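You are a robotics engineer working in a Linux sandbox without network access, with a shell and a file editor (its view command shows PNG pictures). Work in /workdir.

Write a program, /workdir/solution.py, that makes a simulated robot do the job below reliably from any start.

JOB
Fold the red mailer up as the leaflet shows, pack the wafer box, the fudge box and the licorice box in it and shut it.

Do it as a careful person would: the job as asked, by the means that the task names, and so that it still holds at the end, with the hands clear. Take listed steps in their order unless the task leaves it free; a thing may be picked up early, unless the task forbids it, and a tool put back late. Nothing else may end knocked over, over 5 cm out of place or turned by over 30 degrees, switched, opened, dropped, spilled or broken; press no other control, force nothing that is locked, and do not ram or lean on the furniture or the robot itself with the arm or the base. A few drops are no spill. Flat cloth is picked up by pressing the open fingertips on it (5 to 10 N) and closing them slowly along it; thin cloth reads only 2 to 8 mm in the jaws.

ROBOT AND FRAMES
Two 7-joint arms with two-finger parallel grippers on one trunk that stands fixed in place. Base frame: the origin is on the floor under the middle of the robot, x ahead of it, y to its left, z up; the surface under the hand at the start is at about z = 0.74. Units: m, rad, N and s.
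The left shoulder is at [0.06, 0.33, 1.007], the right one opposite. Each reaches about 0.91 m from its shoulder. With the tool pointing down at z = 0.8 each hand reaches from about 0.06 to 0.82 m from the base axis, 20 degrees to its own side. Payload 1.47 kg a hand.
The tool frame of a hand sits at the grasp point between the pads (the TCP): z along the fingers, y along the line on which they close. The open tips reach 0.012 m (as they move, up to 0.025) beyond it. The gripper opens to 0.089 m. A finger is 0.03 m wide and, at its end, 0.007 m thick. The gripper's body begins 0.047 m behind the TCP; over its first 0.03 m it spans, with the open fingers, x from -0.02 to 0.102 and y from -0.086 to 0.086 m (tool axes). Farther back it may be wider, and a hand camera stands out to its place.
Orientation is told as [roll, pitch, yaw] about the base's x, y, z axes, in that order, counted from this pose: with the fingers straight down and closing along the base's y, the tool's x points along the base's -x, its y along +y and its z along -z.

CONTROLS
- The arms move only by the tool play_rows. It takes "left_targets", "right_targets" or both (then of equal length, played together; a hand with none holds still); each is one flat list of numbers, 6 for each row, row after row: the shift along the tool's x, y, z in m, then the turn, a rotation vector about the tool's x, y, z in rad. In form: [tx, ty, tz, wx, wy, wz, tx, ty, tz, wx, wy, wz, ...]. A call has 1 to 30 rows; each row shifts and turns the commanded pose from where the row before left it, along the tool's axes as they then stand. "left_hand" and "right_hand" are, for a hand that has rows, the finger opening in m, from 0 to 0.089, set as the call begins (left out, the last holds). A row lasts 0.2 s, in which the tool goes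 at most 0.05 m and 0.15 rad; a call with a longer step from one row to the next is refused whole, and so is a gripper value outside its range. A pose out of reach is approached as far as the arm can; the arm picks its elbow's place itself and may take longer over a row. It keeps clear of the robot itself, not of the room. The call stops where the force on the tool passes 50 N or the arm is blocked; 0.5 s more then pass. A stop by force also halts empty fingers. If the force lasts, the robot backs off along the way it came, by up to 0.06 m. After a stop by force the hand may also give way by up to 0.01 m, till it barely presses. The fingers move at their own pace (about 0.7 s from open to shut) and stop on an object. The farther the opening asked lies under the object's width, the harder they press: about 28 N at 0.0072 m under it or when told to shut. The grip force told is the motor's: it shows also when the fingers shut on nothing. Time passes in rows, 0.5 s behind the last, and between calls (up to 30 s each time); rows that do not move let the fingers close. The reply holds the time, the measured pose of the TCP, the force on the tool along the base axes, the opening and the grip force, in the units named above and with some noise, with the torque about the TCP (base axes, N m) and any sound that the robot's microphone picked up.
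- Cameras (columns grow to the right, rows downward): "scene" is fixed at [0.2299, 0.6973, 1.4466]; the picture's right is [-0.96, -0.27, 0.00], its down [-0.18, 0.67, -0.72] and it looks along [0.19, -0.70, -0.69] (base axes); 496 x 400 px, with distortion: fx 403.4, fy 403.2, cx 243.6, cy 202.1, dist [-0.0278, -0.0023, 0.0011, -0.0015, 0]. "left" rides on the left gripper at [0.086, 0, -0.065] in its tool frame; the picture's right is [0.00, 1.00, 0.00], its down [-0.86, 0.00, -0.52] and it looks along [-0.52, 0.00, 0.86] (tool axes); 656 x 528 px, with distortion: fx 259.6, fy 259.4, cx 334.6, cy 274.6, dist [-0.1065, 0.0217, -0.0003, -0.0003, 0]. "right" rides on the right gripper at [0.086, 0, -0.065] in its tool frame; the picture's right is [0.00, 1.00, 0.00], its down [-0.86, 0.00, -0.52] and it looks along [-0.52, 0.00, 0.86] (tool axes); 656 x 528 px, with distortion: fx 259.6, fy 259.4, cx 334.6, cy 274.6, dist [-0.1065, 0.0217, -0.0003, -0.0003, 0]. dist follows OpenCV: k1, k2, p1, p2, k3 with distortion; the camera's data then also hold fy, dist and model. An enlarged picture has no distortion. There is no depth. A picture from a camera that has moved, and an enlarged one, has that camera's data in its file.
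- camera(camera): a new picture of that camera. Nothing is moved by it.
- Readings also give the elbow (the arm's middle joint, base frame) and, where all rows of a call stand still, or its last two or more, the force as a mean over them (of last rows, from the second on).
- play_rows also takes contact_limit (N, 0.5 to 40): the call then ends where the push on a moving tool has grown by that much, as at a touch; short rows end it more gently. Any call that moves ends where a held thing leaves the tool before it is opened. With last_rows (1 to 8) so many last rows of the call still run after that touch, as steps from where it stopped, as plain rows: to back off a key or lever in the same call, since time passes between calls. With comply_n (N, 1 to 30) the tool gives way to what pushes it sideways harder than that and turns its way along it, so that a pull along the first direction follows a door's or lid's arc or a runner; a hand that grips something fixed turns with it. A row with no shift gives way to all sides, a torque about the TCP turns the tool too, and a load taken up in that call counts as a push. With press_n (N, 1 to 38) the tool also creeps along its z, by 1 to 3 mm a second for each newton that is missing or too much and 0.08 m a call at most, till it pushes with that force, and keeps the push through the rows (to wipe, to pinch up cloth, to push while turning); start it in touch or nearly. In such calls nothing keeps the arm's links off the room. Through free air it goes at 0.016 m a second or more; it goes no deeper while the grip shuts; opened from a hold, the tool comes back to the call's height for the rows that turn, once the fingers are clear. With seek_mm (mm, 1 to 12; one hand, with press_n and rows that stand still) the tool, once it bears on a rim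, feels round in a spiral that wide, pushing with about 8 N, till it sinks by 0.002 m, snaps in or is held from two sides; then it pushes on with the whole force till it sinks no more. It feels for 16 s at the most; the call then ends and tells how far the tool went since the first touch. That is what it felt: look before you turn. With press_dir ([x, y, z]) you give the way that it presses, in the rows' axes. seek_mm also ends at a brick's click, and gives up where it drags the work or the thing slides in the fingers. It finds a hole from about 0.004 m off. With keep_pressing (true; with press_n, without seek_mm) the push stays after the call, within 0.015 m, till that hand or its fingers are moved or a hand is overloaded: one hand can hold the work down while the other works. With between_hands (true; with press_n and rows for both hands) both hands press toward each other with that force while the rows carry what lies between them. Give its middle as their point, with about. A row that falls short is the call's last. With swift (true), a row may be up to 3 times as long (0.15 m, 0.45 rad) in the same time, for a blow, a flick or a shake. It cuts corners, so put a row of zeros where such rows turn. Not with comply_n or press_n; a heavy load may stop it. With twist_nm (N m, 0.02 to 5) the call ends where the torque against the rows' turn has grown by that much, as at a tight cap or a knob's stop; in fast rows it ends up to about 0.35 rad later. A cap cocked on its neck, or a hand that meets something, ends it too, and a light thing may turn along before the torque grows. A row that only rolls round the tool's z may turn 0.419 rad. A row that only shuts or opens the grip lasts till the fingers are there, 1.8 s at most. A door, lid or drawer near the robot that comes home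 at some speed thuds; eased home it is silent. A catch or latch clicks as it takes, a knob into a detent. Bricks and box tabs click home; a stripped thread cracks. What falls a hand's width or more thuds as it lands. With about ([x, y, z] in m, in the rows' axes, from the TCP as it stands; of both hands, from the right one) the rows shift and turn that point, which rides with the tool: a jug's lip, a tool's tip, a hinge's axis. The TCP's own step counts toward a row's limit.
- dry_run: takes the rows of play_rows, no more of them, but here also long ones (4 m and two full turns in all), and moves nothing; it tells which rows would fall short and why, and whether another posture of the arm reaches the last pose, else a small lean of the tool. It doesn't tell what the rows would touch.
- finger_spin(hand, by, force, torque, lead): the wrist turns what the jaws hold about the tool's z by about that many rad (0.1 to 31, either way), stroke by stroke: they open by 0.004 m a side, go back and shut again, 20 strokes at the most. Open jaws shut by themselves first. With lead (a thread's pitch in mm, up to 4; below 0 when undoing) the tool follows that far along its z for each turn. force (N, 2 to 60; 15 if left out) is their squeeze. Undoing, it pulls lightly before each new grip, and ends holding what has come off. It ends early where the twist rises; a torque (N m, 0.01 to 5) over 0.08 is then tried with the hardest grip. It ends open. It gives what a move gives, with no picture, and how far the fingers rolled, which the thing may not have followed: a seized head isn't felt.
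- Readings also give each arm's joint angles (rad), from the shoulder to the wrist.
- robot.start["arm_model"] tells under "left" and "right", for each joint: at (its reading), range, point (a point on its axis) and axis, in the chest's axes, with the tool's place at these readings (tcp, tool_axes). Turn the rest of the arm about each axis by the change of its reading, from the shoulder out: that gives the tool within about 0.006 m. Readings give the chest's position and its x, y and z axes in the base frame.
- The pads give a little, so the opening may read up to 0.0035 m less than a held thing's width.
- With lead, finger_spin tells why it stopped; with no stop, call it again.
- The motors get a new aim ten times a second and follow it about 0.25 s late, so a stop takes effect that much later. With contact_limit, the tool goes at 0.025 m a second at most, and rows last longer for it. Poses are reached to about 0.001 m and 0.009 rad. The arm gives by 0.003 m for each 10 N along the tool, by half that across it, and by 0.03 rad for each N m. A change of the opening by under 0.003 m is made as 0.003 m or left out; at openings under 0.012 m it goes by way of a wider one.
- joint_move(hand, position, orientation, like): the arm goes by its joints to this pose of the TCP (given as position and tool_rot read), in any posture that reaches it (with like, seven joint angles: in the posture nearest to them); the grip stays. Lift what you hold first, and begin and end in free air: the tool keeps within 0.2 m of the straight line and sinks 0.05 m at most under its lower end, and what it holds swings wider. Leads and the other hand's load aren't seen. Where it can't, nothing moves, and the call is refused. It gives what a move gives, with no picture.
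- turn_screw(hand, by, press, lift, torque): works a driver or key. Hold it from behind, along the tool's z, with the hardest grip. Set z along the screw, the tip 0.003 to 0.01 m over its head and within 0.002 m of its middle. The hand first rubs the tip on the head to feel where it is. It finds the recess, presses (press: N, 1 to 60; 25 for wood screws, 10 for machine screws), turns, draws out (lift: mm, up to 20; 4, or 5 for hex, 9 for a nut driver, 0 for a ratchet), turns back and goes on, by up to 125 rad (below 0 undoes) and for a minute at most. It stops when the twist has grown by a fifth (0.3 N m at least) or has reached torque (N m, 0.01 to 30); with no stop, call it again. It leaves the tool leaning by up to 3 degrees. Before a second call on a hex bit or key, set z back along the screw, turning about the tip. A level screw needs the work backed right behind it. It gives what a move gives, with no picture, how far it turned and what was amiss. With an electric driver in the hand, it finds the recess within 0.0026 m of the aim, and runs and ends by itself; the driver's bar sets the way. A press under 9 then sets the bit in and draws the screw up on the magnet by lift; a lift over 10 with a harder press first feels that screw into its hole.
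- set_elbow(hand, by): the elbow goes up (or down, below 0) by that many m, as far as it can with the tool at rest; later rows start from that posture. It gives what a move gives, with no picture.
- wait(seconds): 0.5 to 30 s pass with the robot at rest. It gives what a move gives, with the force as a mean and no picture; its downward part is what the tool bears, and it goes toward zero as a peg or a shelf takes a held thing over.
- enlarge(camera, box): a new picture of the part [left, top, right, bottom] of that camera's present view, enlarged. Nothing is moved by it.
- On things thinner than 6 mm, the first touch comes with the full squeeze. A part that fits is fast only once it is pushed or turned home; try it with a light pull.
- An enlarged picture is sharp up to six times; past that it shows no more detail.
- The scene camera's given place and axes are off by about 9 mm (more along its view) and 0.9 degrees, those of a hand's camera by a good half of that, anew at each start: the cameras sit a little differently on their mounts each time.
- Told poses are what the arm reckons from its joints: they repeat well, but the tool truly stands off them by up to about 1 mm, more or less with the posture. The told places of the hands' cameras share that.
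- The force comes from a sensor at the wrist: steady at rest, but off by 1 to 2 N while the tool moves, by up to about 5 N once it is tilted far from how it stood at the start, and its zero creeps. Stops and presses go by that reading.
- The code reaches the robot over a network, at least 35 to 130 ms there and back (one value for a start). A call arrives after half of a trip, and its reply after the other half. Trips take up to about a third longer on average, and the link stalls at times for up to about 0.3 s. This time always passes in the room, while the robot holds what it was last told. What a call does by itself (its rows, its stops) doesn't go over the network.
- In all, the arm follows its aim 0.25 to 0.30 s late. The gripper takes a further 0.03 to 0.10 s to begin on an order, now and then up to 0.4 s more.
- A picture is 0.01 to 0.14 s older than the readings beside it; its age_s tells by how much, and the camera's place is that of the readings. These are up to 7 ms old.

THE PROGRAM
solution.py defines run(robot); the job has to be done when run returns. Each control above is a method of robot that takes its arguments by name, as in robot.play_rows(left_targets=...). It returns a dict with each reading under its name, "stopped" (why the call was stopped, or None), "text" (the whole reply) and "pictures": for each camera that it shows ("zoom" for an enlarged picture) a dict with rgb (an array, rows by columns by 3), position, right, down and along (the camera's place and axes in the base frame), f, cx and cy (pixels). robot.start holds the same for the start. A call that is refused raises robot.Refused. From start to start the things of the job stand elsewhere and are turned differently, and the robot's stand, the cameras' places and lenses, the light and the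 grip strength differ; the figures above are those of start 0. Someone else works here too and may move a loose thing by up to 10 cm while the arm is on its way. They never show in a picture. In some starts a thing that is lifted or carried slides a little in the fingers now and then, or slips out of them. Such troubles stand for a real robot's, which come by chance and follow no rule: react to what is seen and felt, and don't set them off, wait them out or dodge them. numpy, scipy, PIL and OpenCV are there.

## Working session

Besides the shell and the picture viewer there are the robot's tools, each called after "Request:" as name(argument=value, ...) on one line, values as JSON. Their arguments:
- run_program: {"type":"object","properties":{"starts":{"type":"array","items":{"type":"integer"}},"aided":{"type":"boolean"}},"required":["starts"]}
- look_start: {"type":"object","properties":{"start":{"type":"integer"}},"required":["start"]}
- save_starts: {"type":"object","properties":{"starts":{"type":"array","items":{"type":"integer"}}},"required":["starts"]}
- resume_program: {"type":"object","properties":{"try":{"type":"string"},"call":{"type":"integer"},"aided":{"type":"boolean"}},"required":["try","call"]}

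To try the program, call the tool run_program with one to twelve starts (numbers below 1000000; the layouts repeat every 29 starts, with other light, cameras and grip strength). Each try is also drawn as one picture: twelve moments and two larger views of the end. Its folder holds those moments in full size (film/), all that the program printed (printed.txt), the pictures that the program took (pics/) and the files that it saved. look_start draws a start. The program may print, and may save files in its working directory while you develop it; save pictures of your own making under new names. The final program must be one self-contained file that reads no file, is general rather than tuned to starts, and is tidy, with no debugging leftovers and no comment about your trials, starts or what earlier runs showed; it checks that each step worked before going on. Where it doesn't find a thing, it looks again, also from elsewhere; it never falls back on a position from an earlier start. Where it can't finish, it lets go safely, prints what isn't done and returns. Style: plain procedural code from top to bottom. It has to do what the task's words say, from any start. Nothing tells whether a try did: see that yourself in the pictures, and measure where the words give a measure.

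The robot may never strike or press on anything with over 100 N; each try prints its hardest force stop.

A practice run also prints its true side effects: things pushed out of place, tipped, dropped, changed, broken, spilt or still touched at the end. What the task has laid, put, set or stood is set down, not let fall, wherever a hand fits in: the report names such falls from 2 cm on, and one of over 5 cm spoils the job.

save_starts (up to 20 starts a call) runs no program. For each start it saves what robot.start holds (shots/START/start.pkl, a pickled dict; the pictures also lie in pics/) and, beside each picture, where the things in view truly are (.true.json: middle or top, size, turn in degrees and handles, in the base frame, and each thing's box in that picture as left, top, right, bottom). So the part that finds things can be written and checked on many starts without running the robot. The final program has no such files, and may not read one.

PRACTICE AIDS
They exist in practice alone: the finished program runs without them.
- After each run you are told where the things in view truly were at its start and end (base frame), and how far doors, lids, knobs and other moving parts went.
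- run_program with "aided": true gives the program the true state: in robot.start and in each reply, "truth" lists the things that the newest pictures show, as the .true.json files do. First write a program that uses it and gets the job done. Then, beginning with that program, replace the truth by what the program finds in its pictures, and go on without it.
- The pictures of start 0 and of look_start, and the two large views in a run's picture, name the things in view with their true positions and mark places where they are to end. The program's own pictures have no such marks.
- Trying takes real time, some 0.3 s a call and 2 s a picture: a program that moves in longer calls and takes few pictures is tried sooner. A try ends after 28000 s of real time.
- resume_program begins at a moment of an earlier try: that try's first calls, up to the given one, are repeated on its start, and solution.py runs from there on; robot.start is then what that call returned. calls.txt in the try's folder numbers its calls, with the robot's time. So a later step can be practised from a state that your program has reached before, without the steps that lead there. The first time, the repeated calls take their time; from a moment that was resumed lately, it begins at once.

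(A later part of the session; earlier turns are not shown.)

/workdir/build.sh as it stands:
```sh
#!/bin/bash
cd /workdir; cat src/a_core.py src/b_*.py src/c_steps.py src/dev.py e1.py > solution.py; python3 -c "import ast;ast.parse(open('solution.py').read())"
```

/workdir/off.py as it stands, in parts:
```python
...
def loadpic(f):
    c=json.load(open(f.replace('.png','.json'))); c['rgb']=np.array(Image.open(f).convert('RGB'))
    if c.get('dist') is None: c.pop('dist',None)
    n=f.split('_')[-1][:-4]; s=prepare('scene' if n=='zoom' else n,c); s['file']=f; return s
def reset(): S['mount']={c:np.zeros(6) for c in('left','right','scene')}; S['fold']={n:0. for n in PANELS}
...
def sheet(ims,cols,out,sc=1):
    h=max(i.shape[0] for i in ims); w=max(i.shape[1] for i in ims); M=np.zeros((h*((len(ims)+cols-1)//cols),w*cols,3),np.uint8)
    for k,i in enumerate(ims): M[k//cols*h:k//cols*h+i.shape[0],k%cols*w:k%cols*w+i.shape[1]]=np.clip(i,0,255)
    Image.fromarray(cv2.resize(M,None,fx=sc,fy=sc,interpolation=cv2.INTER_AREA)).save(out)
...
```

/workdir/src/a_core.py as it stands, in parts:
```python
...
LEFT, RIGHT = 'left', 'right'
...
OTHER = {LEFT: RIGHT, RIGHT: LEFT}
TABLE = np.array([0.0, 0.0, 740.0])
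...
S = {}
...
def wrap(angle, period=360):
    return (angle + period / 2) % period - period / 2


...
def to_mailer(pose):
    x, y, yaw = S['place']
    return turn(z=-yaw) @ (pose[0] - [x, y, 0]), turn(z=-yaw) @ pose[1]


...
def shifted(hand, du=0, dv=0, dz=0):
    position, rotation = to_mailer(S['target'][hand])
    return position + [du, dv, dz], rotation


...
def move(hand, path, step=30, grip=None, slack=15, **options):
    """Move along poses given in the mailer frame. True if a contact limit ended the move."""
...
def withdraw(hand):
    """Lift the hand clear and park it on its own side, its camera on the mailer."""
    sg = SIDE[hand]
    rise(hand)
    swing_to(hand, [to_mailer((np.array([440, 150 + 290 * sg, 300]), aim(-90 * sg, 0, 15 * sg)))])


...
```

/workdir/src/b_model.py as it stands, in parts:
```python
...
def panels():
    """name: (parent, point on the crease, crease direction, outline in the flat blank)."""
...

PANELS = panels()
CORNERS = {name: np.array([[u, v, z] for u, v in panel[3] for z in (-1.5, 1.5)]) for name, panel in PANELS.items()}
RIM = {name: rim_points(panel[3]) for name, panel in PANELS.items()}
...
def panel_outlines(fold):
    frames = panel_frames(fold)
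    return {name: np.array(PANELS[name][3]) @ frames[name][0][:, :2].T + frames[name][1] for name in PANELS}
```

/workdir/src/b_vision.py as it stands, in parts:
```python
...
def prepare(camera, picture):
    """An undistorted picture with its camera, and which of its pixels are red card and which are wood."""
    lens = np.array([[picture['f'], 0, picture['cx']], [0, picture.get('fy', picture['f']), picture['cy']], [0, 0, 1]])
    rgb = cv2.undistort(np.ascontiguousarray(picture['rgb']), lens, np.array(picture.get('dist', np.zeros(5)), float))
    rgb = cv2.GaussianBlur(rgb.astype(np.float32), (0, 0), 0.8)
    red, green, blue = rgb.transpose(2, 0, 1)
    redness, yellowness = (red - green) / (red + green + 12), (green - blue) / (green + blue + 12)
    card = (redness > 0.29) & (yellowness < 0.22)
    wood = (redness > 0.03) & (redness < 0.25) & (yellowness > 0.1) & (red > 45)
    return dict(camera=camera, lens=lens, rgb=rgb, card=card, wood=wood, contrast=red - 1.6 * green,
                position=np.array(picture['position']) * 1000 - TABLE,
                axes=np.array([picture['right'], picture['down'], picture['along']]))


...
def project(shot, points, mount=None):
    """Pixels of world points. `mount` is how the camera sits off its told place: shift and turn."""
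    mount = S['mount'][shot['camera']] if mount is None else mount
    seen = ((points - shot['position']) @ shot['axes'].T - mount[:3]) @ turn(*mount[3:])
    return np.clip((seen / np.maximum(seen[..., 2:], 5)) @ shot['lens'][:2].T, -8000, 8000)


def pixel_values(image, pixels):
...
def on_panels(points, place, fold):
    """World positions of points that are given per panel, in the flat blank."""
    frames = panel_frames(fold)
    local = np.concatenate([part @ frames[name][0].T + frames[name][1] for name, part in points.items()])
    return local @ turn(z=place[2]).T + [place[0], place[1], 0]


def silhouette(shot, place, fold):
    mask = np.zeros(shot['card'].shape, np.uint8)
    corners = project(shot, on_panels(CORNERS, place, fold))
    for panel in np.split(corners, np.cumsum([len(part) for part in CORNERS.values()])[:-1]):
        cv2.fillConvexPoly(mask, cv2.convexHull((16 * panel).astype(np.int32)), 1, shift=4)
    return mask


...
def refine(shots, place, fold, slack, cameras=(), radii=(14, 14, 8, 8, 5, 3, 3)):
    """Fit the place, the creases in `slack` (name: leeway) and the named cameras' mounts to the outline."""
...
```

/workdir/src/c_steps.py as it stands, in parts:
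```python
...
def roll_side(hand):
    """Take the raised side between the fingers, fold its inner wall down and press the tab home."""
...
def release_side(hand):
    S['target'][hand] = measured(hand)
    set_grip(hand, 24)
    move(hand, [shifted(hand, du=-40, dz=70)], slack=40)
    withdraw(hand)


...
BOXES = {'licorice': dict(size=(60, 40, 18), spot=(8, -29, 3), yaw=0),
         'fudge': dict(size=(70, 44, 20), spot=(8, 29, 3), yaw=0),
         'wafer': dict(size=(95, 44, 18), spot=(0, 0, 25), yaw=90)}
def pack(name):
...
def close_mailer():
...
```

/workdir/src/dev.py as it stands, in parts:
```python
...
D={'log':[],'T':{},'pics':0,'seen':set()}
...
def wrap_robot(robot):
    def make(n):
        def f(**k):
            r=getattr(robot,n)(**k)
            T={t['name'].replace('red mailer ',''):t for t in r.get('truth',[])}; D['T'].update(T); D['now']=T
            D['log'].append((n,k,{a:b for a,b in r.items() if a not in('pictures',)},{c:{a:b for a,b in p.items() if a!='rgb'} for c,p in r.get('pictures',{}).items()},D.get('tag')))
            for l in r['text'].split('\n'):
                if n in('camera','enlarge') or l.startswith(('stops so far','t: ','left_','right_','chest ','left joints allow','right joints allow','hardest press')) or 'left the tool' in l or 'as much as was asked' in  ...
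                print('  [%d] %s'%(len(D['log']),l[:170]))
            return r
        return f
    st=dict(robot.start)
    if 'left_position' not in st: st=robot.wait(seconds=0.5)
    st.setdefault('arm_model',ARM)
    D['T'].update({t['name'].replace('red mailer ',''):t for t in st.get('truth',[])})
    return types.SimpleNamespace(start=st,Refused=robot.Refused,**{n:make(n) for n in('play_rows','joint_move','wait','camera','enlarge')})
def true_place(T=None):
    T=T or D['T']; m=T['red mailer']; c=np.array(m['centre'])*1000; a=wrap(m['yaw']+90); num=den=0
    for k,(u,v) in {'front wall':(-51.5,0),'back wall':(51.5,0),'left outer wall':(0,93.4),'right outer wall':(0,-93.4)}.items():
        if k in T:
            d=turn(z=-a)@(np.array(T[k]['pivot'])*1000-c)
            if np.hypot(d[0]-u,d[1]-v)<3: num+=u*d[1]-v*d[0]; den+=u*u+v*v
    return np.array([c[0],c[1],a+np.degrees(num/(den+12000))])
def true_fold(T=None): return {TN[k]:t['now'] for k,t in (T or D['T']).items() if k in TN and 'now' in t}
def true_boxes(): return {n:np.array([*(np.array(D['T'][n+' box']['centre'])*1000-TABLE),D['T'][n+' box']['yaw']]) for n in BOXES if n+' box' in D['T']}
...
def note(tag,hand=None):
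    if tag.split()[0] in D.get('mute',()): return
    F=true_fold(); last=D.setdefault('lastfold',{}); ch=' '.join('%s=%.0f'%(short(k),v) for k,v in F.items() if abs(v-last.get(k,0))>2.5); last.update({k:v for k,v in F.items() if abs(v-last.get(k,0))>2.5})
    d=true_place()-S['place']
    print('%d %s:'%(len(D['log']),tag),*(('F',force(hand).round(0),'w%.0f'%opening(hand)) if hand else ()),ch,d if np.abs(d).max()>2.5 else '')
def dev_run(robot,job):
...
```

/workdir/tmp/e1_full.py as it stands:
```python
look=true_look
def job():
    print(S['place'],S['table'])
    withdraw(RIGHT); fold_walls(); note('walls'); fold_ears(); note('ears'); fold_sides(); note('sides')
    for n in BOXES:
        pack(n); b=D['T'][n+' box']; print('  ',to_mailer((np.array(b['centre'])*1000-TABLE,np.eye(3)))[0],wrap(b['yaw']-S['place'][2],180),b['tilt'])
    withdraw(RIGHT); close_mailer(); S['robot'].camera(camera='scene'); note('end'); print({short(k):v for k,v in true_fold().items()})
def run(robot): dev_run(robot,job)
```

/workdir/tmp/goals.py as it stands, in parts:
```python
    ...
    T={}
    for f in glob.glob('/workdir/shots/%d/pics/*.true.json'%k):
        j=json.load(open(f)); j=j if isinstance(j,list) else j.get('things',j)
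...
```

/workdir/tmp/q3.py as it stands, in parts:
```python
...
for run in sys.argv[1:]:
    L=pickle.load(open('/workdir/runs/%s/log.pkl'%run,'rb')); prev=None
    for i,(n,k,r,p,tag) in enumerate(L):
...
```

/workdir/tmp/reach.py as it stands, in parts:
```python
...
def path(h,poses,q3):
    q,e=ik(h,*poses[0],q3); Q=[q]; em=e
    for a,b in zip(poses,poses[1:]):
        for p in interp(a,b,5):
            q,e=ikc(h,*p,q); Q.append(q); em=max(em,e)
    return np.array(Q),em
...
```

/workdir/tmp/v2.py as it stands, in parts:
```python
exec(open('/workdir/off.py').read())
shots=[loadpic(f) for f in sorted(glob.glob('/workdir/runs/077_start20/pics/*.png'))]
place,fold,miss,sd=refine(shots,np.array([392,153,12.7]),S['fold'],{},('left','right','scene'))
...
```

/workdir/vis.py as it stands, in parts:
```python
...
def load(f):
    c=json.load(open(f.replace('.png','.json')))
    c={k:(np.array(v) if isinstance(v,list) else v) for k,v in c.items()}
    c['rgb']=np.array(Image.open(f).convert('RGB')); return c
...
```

```bash
cd /workdir && cp e1.py tmp/e1_full.py && cat > e1.py <<'E'
look=true_look
def job():
    D['cams']=lambda h:[h,OTHER[h],'scene']
    look(RIGHT); S['table']=(210,660); S['fold'].update({'front':87,'back':87})
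    roll_side(RIGHT)
    move(RIGHT, [shifted(RIGHT, dz=5)] * 3, grip=3, slack=45)
    withdraw(LEFT)
    roll_side(LEFT)
    release_side(LEFT)
    release_side(RIGHT)
    look(RIGHT); note('sides')
    for n in BOXES:
        pack(n); b=D['T'][n+' box']; print('  ',to_mailer((np.array(b['centre'])*1000-TABLE,np.eye(3)))[0],wrap(b['yaw']-S['place'][2],180),b['tilt'])
    withdraw(RIGHT); close_mailer(); note('end')
def run(robot): dev_run(robot,job)
E
./build.sh; sed -n 345,352p runs/085_start17/calls.txt | cut -c1-100
```

```text
345 590.7 s play_rows
346 594.3 s wait
347 597.3 s play_rows
348 597.3 s camera
349 597.4 s camera
350 597.5 s camera
351 598.9 s play_rows
352 602.9 s joint_move
```

Request:
resume_program(try="085_start17", call=347, aided=true)

```text
start 17: the program ran to its end; ended at 750 s after 114 calls; force stops 1, the hardest at 50 N; side effects: none; picture: runs/086_start17/film.png
truly, at the start (base frame, m): red mailer middle [0.306, 0.197, 0.741], turned -93.0 degrees; wafer box middle [0.51, -0.071, 0.758], turned -42.0 degrees; red mailer inside top [0.31, 0.197, 0.743], turned -93.0 degrees; fudge box middle [0.459, -0.139, 0.759], turned -37.0 degrees; licorice box middle [0.408, -0.207, 0.758], turned -32.0 degrees; treat board middle [0.459, -0.139, 0.744], turned -37.0 degrees; red mailer back wall middle [0.389, 0.192, 0.741], turned to -0.0 degrees (shut 90.0, open 0.0); red mailer lid middle [0.471, 0.188, 0.741], turned to -0.0 degrees (shut 90.0, open 0.0); red mailer right lid wing middle [0.465, 0.083, 0.741], turned to 0.0 degrees (shut 90.0, open 0.0); red mailer right back ear middle [0.382, 0.08, 0.741], turned to 0.0 degrees (shut 90.0, open 0.0); red mailer left lid wing middle [0.476, 0.293, 0.741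], turned to 0.0 degrees (shut 90.0, open 0.0); red mailer left back ear middle [0.394, 0.305, 0.741], turned to 0.0 degrees (shut 90.0, open 0.0); red mailer tuck flap middle [0.548, 0.184, 0.741], turned to -0.0 degrees (shut 90.0, open 0.0); red mailer right outer wall middle [0.3, 0.072, 0.741], turned to -0.0 degrees (shut 90.0, open 0.0); red mailer left outer wall middle [0.313, 0.322, 0.741], turned to -0.0 degrees (shut 90.0, open 0.0); red mailer right wall top middle [0.298, 0.037, 0.741], turned to -0.0 degrees (shut 90.0, open 0.0)
truly, at the end (base frame, m): red mailer middle [0.479, 0.253, 0.741], turned -110.0 degrees; wafer box middle [0.51, -0.071, 0.758], turned -42.0 degrees; red mailer inside top [0.483, 0.251, 0.743], turned -110.0 degrees; fudge box middle [0.494, 0.269, 0.753], turned 160.0 degrees; licorice box middle [0.475, 0.219, 0.752], turned 161.0 degrees; red mailer back wall middle [0.532, 0.234, 0.773], turned to 81.5 degrees (shut 90.0, open 0.0); red mailer front wall middle [0.427, 0.272, 0.772], turned to 82.4 degrees (shut 90.0, open 0.0); red mailer lid middle [0.544, 0.229, 0.853], turned to -0.7 degrees (shut 90.0, open 0.0); red mailer left back ear middle [0.571, 0.339, 0.771], turned to -2.5 degrees (shut 90.0, open 0.0); red mailer left front ear middle [0.444, 0.374, 0.769], turned to -58.6 degrees (shut 90.0, open 0.0); red mailer left outer wall middle [0.522, 0.37, 0.741], turned to 0.0 degrees (shut 90.0, open 0.0); red mailer left lid wing middle [0.579, 0.328, 0.853], turned to 0.1 degrees (shut 90.0, open 0.0); red mailer right back ear middle [0.48, 0.158, 0.775], turned to 92.1 degrees (shut 90.0, open 0.0); red mailer left wall top middle [0.534, 0.403, 0.742], turned to 0.1 degrees (shut 90.0, open 0.0); red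 mailer right front ear middle [0.389, 0.166, 0.771], turned to 0.7 degrees (shut 90.0, open 0.0); red mailer tuck flap middle [0.555, 0.225, 0.93], turned to 1.1 degrees (shut 90.0, open 0.0)
truly, parts that move: red mailer back wall turns from 90 (shut) to 0 (open) degrees: -0 at the start, -0 to 144.9 on the way, 81.5 at the end; red mailer lid turns from 90 (shut) to 0 (open) degrees: -0 at the start, -2.4 to 12.8 on the way, -0.7 at the end; red mailer right lid wing turns from 90 (shut) to 0 (open) degrees: 0 at the start, -4.3 to 0 on the way, -1 at the end; red mailer right back ear turns from 90 (shut) to 0 (open) degrees: 0 at the start, -20.1 to 172 on the way, 92.1 at the end; red mailer left lid wing turns from 90 (shut) to 0 (open) degrees: 0 at the start, -0.8 to 12.9 on the way, 0.1 at the end; red mailer left back ear turns from 90 (shut) to 0 (open) degrees: 0 at the start, -19.4 to 0.8 on the way, -2.5 at the end; red mailer tuck flap turns from 90 (shut) to 0 (open) degrees: -0 at the start, -0 to 1.9 on the way, 1.1 at the end; red mailer right outer wall turns from 90 (shut) to 0 (open) degrees: -0 at the start, -0 to 2.9 on the way, 0 at the end
34 rolled z-14 0: F [ -3. -16.  40.] w11 front=83 lfe=-59 back=82 rbe=92 ri=39 rt=3 
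64 rolled z-6 0: F [-11.   1.  42.] w8  
75 sides:  
84 picked licorice: F [ 0.  0. -1.] w40  
85 stage True:  
86 stage True:  
87 stage True:  
88 stage True:  
92 down licorice: F [0. 1. 0.] w40  
   [  8.  -27.9  12. ] -0.03284748459304865 0
107 picked fudge: F [-0.  1. -1.] w43  
  [109] right hand out of reach, approached as far as the arm can: row 9 (row 9: the arm is stretched; short by 0.009 m and 0.0 rad)
111 down fudge: F [0. 0. 0.] w43  
  [113] right hand out of reach, approached as far as the arm can: row 2 (row 2: the arm is stretched; short by 0.008 m and 0.0 rad)
FAILED RuntimeError('the right hand did not get where it was sent (fell short)') ['job:917', 'pack:785', 'move:207']
```

```bash
cd /workdir && cat > ds.py <<'E'
# dataset of looks with truth
from off import *
def dataset(run):
    d='/workdir/runs/'+run; L=pickle.load(open(d+'/log.pkl','rb')); files=sorted(glob.glob(d+'/pics/*.png')); out=[]; TT={}; last=None; k=0; reading=None
    files=[f for f in files if not os.path.basename(f).startswith('000_')]
    for i,(n,kw,r,p,tag) in enumerate(L):
        TT.update({t['name'].replace('red mailer ',''):t for t in r.get('truth',[])})
        if 'left_position' in r: reading=r
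        if n in('camera','enlarge'):
            if last!=i-1: out.append(dict(call=i+1,tag=tag,files=[],reading=reading,fresh=set()))
            last=i; o=out[-1]; o['files'].append(files[k]); k+=1; D['T']=TT
            o['fresh']|=set(true_fold({t['name'].replace('red mailer ',''):t for t in r.get('truth',[])} or {'x':{}}))
            if 'red mailer' in TT: o.update(place=true_place(TT),fold=dict({n:0. for n in PANELS},**true_fold(TT)),boxes=true_boxes())
    return out
import os
E
ls runs/085_start1/pics | head -20; ls runs/085_start1/pics | wc -l; python3 - <<'E'
import sys; sys.path.insert(0,'/workdir')
from ds import *
for i,o in enumerate(dataset('085_start1')): print(i,o['call'],o['tag'],[os.path.basename(f)[:5] for f in o['files']],o['place'].round(0),len(o['fresh']))
E
```

```text
000_left.json
000_left.png
000_right.json
000_right.png
000_scene.json
000_scene.png
009_left.json
009_left.png
012_left.json
012_left.png
014_left.json
014_left.png
017_left.json
017_left.png
020_left.json
020_left.png
021_right.json
021_right.png
022_scene.json
022_scene.png
328
0 6 survey ['009_l'] [559. 110.  51.] 11
1 8 survey ['012_l'] [559. 110.  51.] 11
2 10 survey ['014_l'] [559. 110.  51.] 11
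3 12 survey ['017_l'] [559. 110.  51.] 11
4 15 approach:pin ['020_l', '021_r', '022_s'] [559. 110.  51.] 11
5 25 slide_to:fold_walls ['032_l', '033_r', '034_s'] [545. 146.  37.] 11
6 30 approach:pin ['037_l', '038_r', '039_s'] [545. 146.  37.] 11
7 40 slide_to:fold_walls ['049_l', '050_r', '051_s'] [537. 168.  25.] 11
8 45 approach:pin ['054_l', '055_r', '056_s'] [537. 168.  25.] 11
9 55 slide_to:fold_walls ['066_l', '067_r', '068_s'] [535. 175.   7.] 11
10 60 approach:pin ['071_l', '072_r', '073_s'] [535. 175.   7.] 11
11 70 slide_to:fold_walls ['082_l', '083_r', '084_s'] [533. 169.  -1.] 11
12 75 approach:pin ['087_l', '088_r', '089_s'] [533. 169.  -1.] 11
13 84 approach:fold_front_wall ['097_r', '098_l', '099_s'] [532. 170.  -1.] 11
14 95 lift_edge:fold_front_wall ['110_r', '111_l', '112_s'] [533. 170.  -1.] 11
15 109 fold_front_wall:fold_walls ['127_r', '128_l', '129_s'] [533. 171.  -1.] 11
16 118 approach:pin ['137_l', '138_r', '139_s'] [526. 172.  -1.] 11
17 128 slide_to:fold_walls ['148_l', '149_r', '150_s'] [494. 168.   2.] 11
18 133 approach:pin ['153_r', '154_l', '155_s'] [494. 168.   2.] 11
19 142 approach:start_back_wall ['162_l', '163_r', '164_s'] [494. 169.   2.] 13
20 153 lift_edge:start_back_wall ['174_l', '175_r', '176_s'] [494. 169.   2.] 13
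21 163 lift_edge:start_back_wall ['185_l', '186_r', '187_s'] [494. 169.   2.] 12
22 175 start_back_wall:fold_walls ['198_l', '199_r', '200_s'] [494. 170.   2.] 11
23 182 approach:pin ['205_r', '206_l', '207_s'] [493. 168.   2.] 12
24 191 approach:fold_back_wall ['214_l', '215_r', '216_s'] [493. 168.   2.] 11
25 207 approach:pin ['233_l', '234_r', '235_s'] [493. 168.   2.] 11
26 216 approach:fold_ear ['242_r', '243_l', '244_s'] [493. 168.   2.] 12
27 230 approach:fold_ear ['257_r', '258_l', '259_s'] [494. 168.   2.] 11
28 242 fold_ears:job ['269_r', '270_l', '271_s'] [496. 168.   3.] 11
29 251 approach:pin ['278_r', '279_l', '280_s'] [495. 168.   3.] 11
30 260 approach:fold_ear ['287_l', '288_r', '289_s'] [496. 169.   3.] 11
31 274 approach:fold_ear ['302_l', '303_r', '304_s'] [497. 170.   3.] 11
32 286 fold_ears:job ['314_l', '315_r', '316_s'] [498. 170.   2.] 11
33 293 approach:raise_side ['321_l', '322_r', '323_s'] [498. 170.   2.] 12
34 304 lift_edge:raise_side ['332_l', '333_r', '334_s'] [498. 170.   2.] 12
35 318 raise_side:fold_sides ['347_l', '348_r', '349_s'] [498. 170.   2.] 11
36 325 approach:pin ['354_l', '355_r', '356_s'] [498. 169.   2.] 11
37 334 approach:raise_side ['363_r', '364_l', '365_s'] [498. 169.   2.] 12
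38 345 lift_edge:raise_side ['374_r', '375_l', '376_s'] [498. 169.   2.] 12
39 355 lift_edge:raise_side ['384_r', '385_l', '386_s'] [499. 170.   2.] 12
40 369 raise_side:fold_sides ['398_r', '399_l', '400_s'] [499. 170.   3.] 11
41 374 approach:roll_side ['403_r', '404_l', '405_s'] [499. 170.   3.] 11
42 399 approach:roll_side ['429_l', '430_r', '431_s'] [500. 173.   3.] 12
43 429 pack:job ['460_r', '461_l', '462_s'] [501. 173.   3.] 14
44 442 pack:job ['473_r', '474_l', '475_s'] [501. 173.   3.] 11
45 448 pack:job ['479_r', '480_l', '481_s'] [501. 173.   3.] 10
46 461 pack:job ['492_r', '493_l', '494_s'] [501. 173.   3.] 12
47 467 pack:job ['498_r', '499_l', '500_s'] [501. 173.   3.] 10
48 480 pack:job ['511_r', '512_l', '513_s'] [499. 172.   2.] 11
49 488 approach:pin ['519_l', '520_r', '521_s'] [499. 172.   2.] 13
50 497 approach:fold_wing ['528_r', '529_l', '530_s'] [499. 172.   2.] 11
51 516 approach:pin ['547_r', '548_l', '549_s'] [499. 172.   2.] 11
52 525 approach:fold_tuck ['556_l', '557_r', '558_s'] [499. 172.   2.] 11
53 537 approach:fold_wing ['568_l', '569_r', '570_s'] [500. 173.   2.] 11
54 551 approach:shut_lid ['582_l', '583_r', '584_s'] [501. 173.   2.] 11
55 572 close_mailer:job ['603_l', '604_r', '605_s', '606_s'] [501. 173.   2.] 13
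```

```bash
cd /workdir && python3 - <<'E'
import sys; sys.path.insert(0,'/workdir')
from ds import *
DS=dataset('085_start1')
ims=[]
for i in (14,15,22,25,28,32):
    for f in DS[i]['files'][:3]: ims.append(np.array(Image.open(f).convert('RGB')))
sheet(ims[:9],3,'tmp/a.png',0.8); sheet(ims[9:],3,'tmp/b.png',0.8)
E
```

```text
(no output)
```

View /workdir/tmp/a.png

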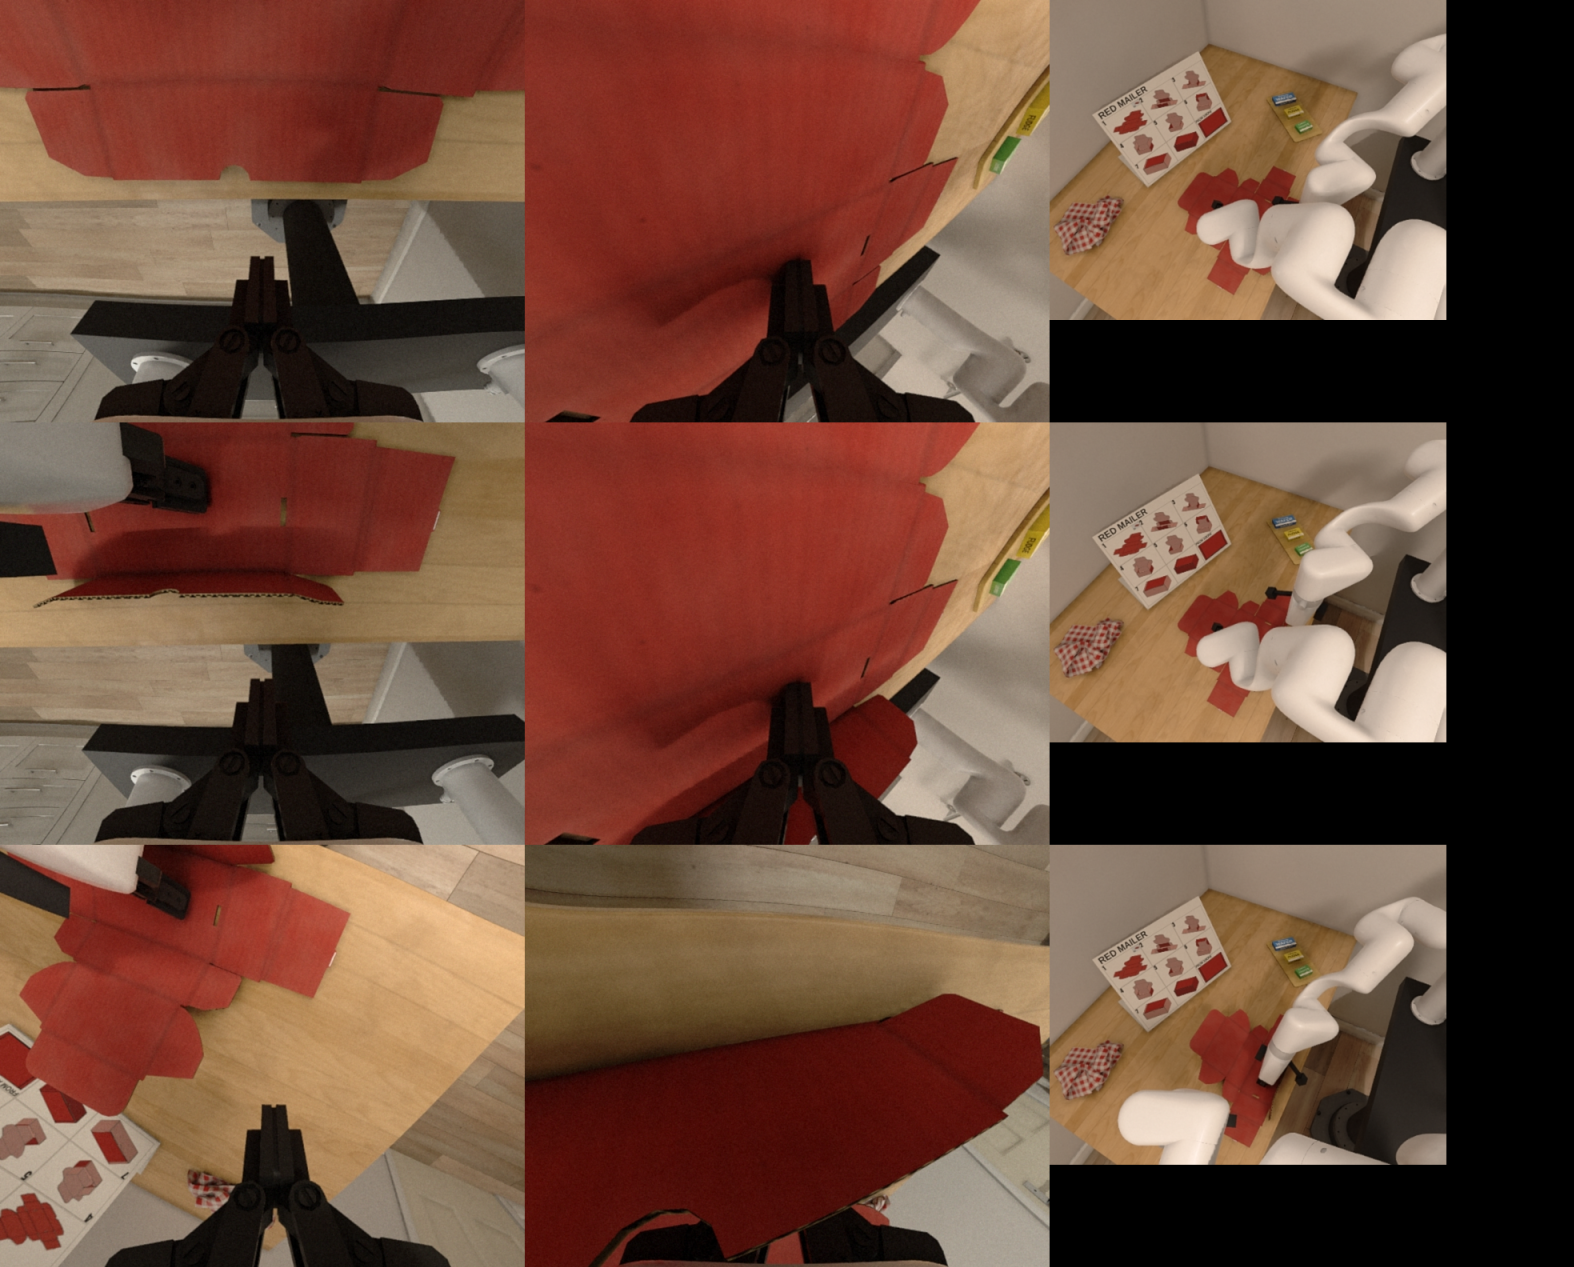

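View /workdir/tmp/b.png

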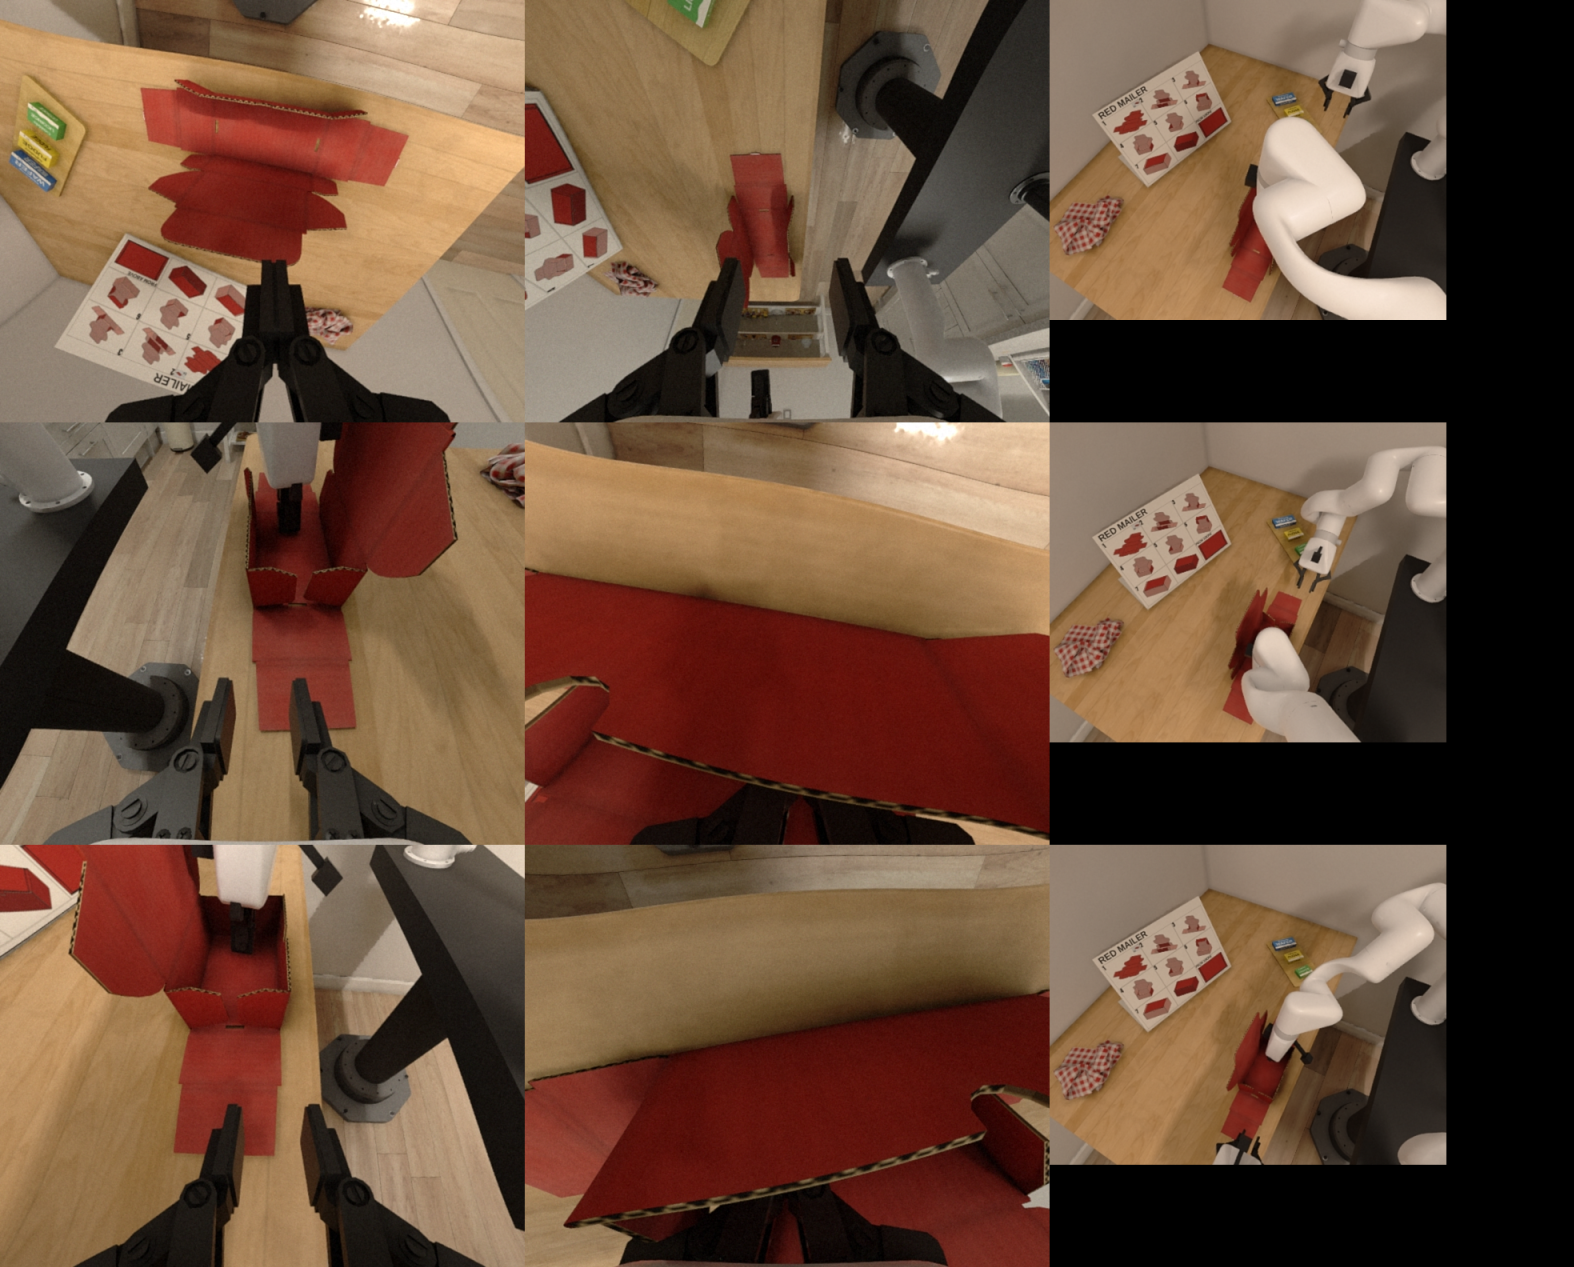

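```bash
cd /workdir && head -8 runs/085_start1/printed.txt | cut -c1-150; python3 - <<'E'
import sys; sys.path.insert(0,'/workdir')
from ds import *
ims=[]
for run in ('085_start1','085_start17'):
    for o in dataset(run):
        if o['tag']=='survey':
            for f in o['files']: ims.append(np.array(Image.open(f).convert('RGB'))); print(f)
sheet(ims,4,'tmp/a.png',0.6)
E
```

```text
[559.  110.   51.1] (395.0, 845.0)
skip right -20
skip right 90
skip right 180
skip right -90
22 slid: F [-0.  4. 11.] w80  [-14.   36.  -13.8]
  moved [ 1.3 -2.2 15.3] -> [545.  146.   37.3]
37 slid: F [-1.  2.  8.] w80  [ -7.   22.  -12.2]
/workdir/runs/085_start1/pics/009_left.png
/workdir/runs/085_start1/pics/012_left.png
/workdir/runs/085_start1/pics/014_left.png
/workdir/runs/085_start1/pics/017_left.png
/workdir/runs/085_start17/pics/005_right.png
/workdir/runs/085_start17/pics/008_right.png
/workdir/runs/085_start17/pics/010_right.png
/workdir/runs/085_start17/pics/013_right.png
/workdir/runs/085_start17/pics/018_left.png
/workdir/runs/085_start17/pics/020_left.png
/workdir/runs/085_start17/pics/023_left.png
/workdir/runs/085_start17/pics/025_left.png
```

View /workdir/tmp/a.png

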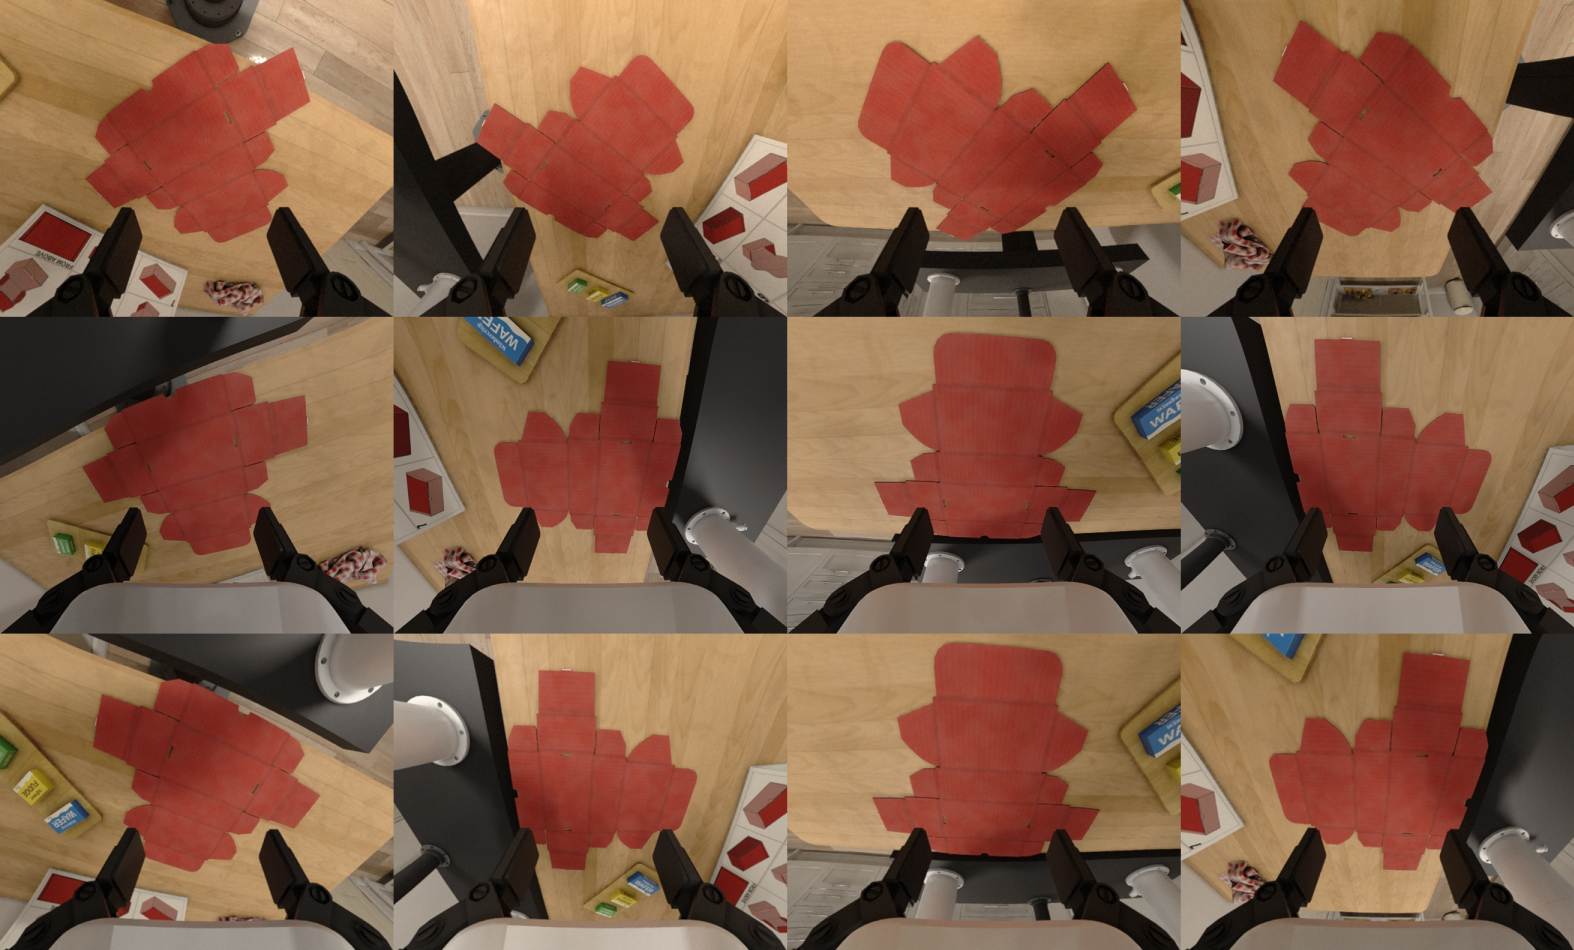

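```bash
cd /workdir && python3 - <<'E'
import sys; sys.path.insert(0,'/workdir')
from ds import *
for run in ('085_start1','085_start17'):
    DS=dataset(run); sv=[o for o in DS if o['tag']=='survey']; shots=[loadpic(f) for o in sv for f in o['files']]
    sc=loadpic('/workdir/runs/%s/pics/000_scene.png'%run); true=sv[0]['place']
    for name,sel in (('all',shots+[sc]),('left',[s for s in shots if s['camera']=='left']),('left2',[s for s in shots if s['camera']=='left'][1:3]),('left1',[s for s in shots if s['camera']=='left'][:1])):
        reset(); t=time.time(); cams=sorted({s['camera'] for s in sel})
        place,fold,miss,sig=refine(sel,true+[5,-5,1],S['fold'],{},cams)
        print(run,name,place-true,len(miss),'rms %.2f'%np.sqrt(np.mean(miss**2)),{c:S['mount'][c].round(2).tolist() for c in cams},sig[:3].round(2),'%.1fs'%(time.time()-t))
E
```

```text
085_start1 all [ 0.1 -0.4  0.1] 1480 rms 0.33 {'left': [-3.0, -2.35, 8.51, 0.41, 0.49, -0.2], 'scene': [-2.13, 3.83, 1.78, -0.37, -0.06, 0.25]} [0.3 0.2 0.3] 0.2s
085_start1 left [-0.  -0.3 -0. ] 1173 rms 0.34 {'left': [-2.72, -2.36, 8.51, 0.41, 0.44, -0.09]} [0.3 0.2 0.3] 0.2s
085_start1 left2 [-0.4 -0.6 -0.3] 590 rms 0.41 {'left': [-1.78, -2.06, 8.63, 0.41, 0.3, 0.21]} [0.7 0.3 0.6] 0.1s
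085_start1 left1 [-0.3  1.7 -0.3] 292 rms 0.27 {'left': [-0.55, -2.37, 8.67, 0.3, 0.29, 0.13]} [8.  7.9 0.7] 0.1s
085_start17 all [ 0.4 -1.   0.1] 2299 rms 0.35 {'left': [-0.08, 0.81, -1.51, -0.45, -0.21, -0.59], 'right': [-0.57, 3.86, -10.12, 0.2, 0.25, 0.16], 'scene': [2.48, 0.38, -1.49, -0.71, 0.19, -0.54]} [0.1 0.2 0.2] 0.4s
085_start17 left [ 0.1 -0.9 -0.1] 1001 rms 0.36 {'left': [0.56, 1.0, -1.48, -0.41, -0.32, -0.43]} [0.1 0.4 0.4] 0.2s
085_start17 left2 [-0.1 -0.7 -0.2] 475 rms 0.34 {'left': [0.56, 1.52, -1.21, -0.31, -0.34, -0.4]} [0.3 0.5 0.6] 0.1s
085_start17 left1 [ 0.2 -1.3 -0.4] 268 rms 0.37 {'left': [-0.37, 0.78, -1.75, -0.4, -0.31, -0.14]} [8.  7.9 0.7] 0.1s
```

```bash
cd /workdir && python3 - <<'E'
p='src/b_model.py'; s=open(p).read()
s=s.replace('''PANELS = panels()
''','''def face_points(outline):
    grid = [(u, v) for u in range(-110, 280, 20) for v in range(-220, 221, 20)]
    return np.array([[u, v, 0] for u, v in grid if cv2.pointPolygonTest(np.float32(outline), (u, v), False) > 0])


PANELS = panels()
FACE = {name: face_points(panel[3]) for name, panel in PANELS.items()}
''')
open(p,'w').write(s)
p='src/b_vision.py'; s=open(p).read()
s=s.replace('''contrast=red - 1.6 * green,
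''','''contrast=red - 1.6 * green,
                vote=(card * 1.0 - wood) / max(card.sum(), 3000),
''')
s+='''

def agreement(shots, place, fold):
    """How well a shape explains the pictures: the share of their red that it covers, less the wood that it covers."""
    return sum(np.sum(silhouette(shot, place, fold) * shot['vote']) for shot in shots)


def search(shots, fold, xs, ys, yaws):
    """The place on this grid at which the most of the mailer falls on red and the least on wood."""
    spots = np.array([[x, y, 0] for x in xs for y in ys])
    scores = []
    for yaw in yaws:
        points = spots[:, None] + on_panels(FACE, (0, 0, yaw), fold)
        scores.append(sum(pixel_values(shot['card'] - 1.5 * shot['wood'], project(shot, points)).sum(1) for shot in shots))
    k, spot = np.unravel_index(np.argmax(scores), np.shape(scores))
    return np.array([*spots[spot, :2], yaws[k]])


def fit_mailer(shots, place, creases):
    """Place and folds that fit the pictures, from this place on; the named creases may have changed a lot."""
    fold = dict(S['fold'])
    for name in creases:
        angles = fold[name] + np.arange(-120, 121, 4)
        angles = angles[(angles > -4) & (angles < 150)]
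        fold[name] = max(angles, key=lambda a: agreement(shots, place, dict(fold, **{name: a})) - 2e-5 * abs(a - fold[name]))
    outlines = panel_outlines(fold)
    slack = {name: 12 if name in creases else 5 for name in PANELS if name in creases or outlines[name][:, 2].max() > 4}
    place, fold, misses, _ = refine(shots, place, fold, slack)
    masks = [silhouette(shot, place, fold) > 0 for shot in shots]
    wrong = sum(np.sum(mask & shot['wood']) for mask, shot in zip(masks, shots))
    right = sum(np.sum(mask & shot['card']) for mask, shot in zip(masks, shots))
    return place, fold, np.sum(np.abs(misses) < 1), wrong / (right + 1)
'''
open(p,'w').write(s)
E
cat > tmp/v1.py <<'E'
import sys; sys.path.insert(0,'/workdir')
from off import *
for k in range(29):
    T={}
    for f in glob.glob('/workdir/shots/%d/pics/*.true.json'%k):
        j=json.load(open(f)); j=j if isinstance(j,list) else j.get('things',j)
        T.update({t['name'].replace('red mailer ',''):t for t in j})
    true=true_place(T); reset(); shots=[loadpic(f) for f in sorted(glob.glob('/workdir/shots/%d/pics/*.png'%k)) if f.endswith(('left.png','right.png','scene.png'))]
    t=time.time(); p=search(shots,S['fold'],np.arange(200,800,20),np.arange(-200,450,20),np.arange(-180,180,8)); t1=time.time()-t
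    q,_,miss,_=refine(shots,p,S['fold'],{},[s['camera'] for s in shots])
    print(k,(p-true).round(0),(q-true).round(1),len(miss),np.sum(abs(miss)<1),'%.1fs'%t1,end=' | ' if k%2==0 else '\n')
E
python3 tmp/v1.py
```

```text
0 [ 2.  1. -2.] [-1.2 -1.4 -0.2] 701 690 2.2s | 1 [  1. -10.   1.] [ 1.1 -2.5 -0.2] 862 850 1.8s
2 [14. -3. -1.] [4.  2.  0.3] 866 847 1.8s | 3 [ 7. -4. -2.] [-0.7  0.1 -0.1] 691 682 1.8s
4 [-10.   3.  -3.] [-6.9  2.6  0.5] 833 829 1.9s | 5 [ 1. -6. -2.] [ 6.  -0.8 -0.4] 849 841 1.9s
6 [ 0. -1.  0.] [-4.8  3.8 -0.1] 798 792 1.8s | 7 [-7.  8. -2.] [-1.1 -1.1  0.3] 697 692 1.7s
8 [ 1.  9. -4.] [-2.  -0.7  0. ] 769 766 1.8s | 9 [  6. -11.  -1.] [ 2.8 -3.6 -0.1] 776 771 1.9s
10 [ 6. -8.  1.] [3.  0.5 0.1] 787 779 2.1s | 11 [ -3. -11.  -0.] [-0.8 -7.2  0.3] 780 772 1.9s
12 [-10.  13.  -4.] [ 0.2  4.  -0.2] 787 774 2.0s | 13 [ 0.  4. -1.] [-1.3  1.   0.1] 836 833 1.9s
14 [18. -6. -2.] [0.9 0.2 0.3] 844 832 1.7s | 15 [-2.  2. -2.] [-2.3 -0.5  0.1] 778 771 1.7s
16 [5. 4. 1.] [-3.2  5.2  0.1] 832 826 1.7s | 17 [-6.  3. -1.] [ 1.7 -0.9 -0. ] 644 641 1.8s
18 [-8.  7. -2.] [-3.6 -0.2  0.3] 758 753 2.0s | 19 [7. 8. 0.] [-1.4  3.2  0. ] 664 660 1.9s
20 [ 8.  7. -1.] [-0.2 -0.2 -0.1] 683 675 2.0s | 21 [-16.   4.  -3.] [-3.6  2.5 -0.3] 686 679 1.8s
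22 [-7. -2. -1.] [-3.1 -2.9  0. ] 731 721 1.9s | 23 [-6. -8. -1.] [ 1.6 -1.4  0.2] 717 707 2.2s
24 [7. 5. 0.] [ 2.7  3.3 -0.1] 737 730 2.0s | 25 [ -1. -12.   3.] [ 2.3 -5.4 -0. ] 800 790 2.3s
26 [ 3.  3. -1.] [-0.9  1.3  0.1] 629 618 1.8s | 27 [-4.  7. -1.] [2.5 3.5 0.2] 807 802 2.3s
28 [-5. 10. -5.] [-0.7 -0.1 -0.1] 884 871 1.8s | 
```

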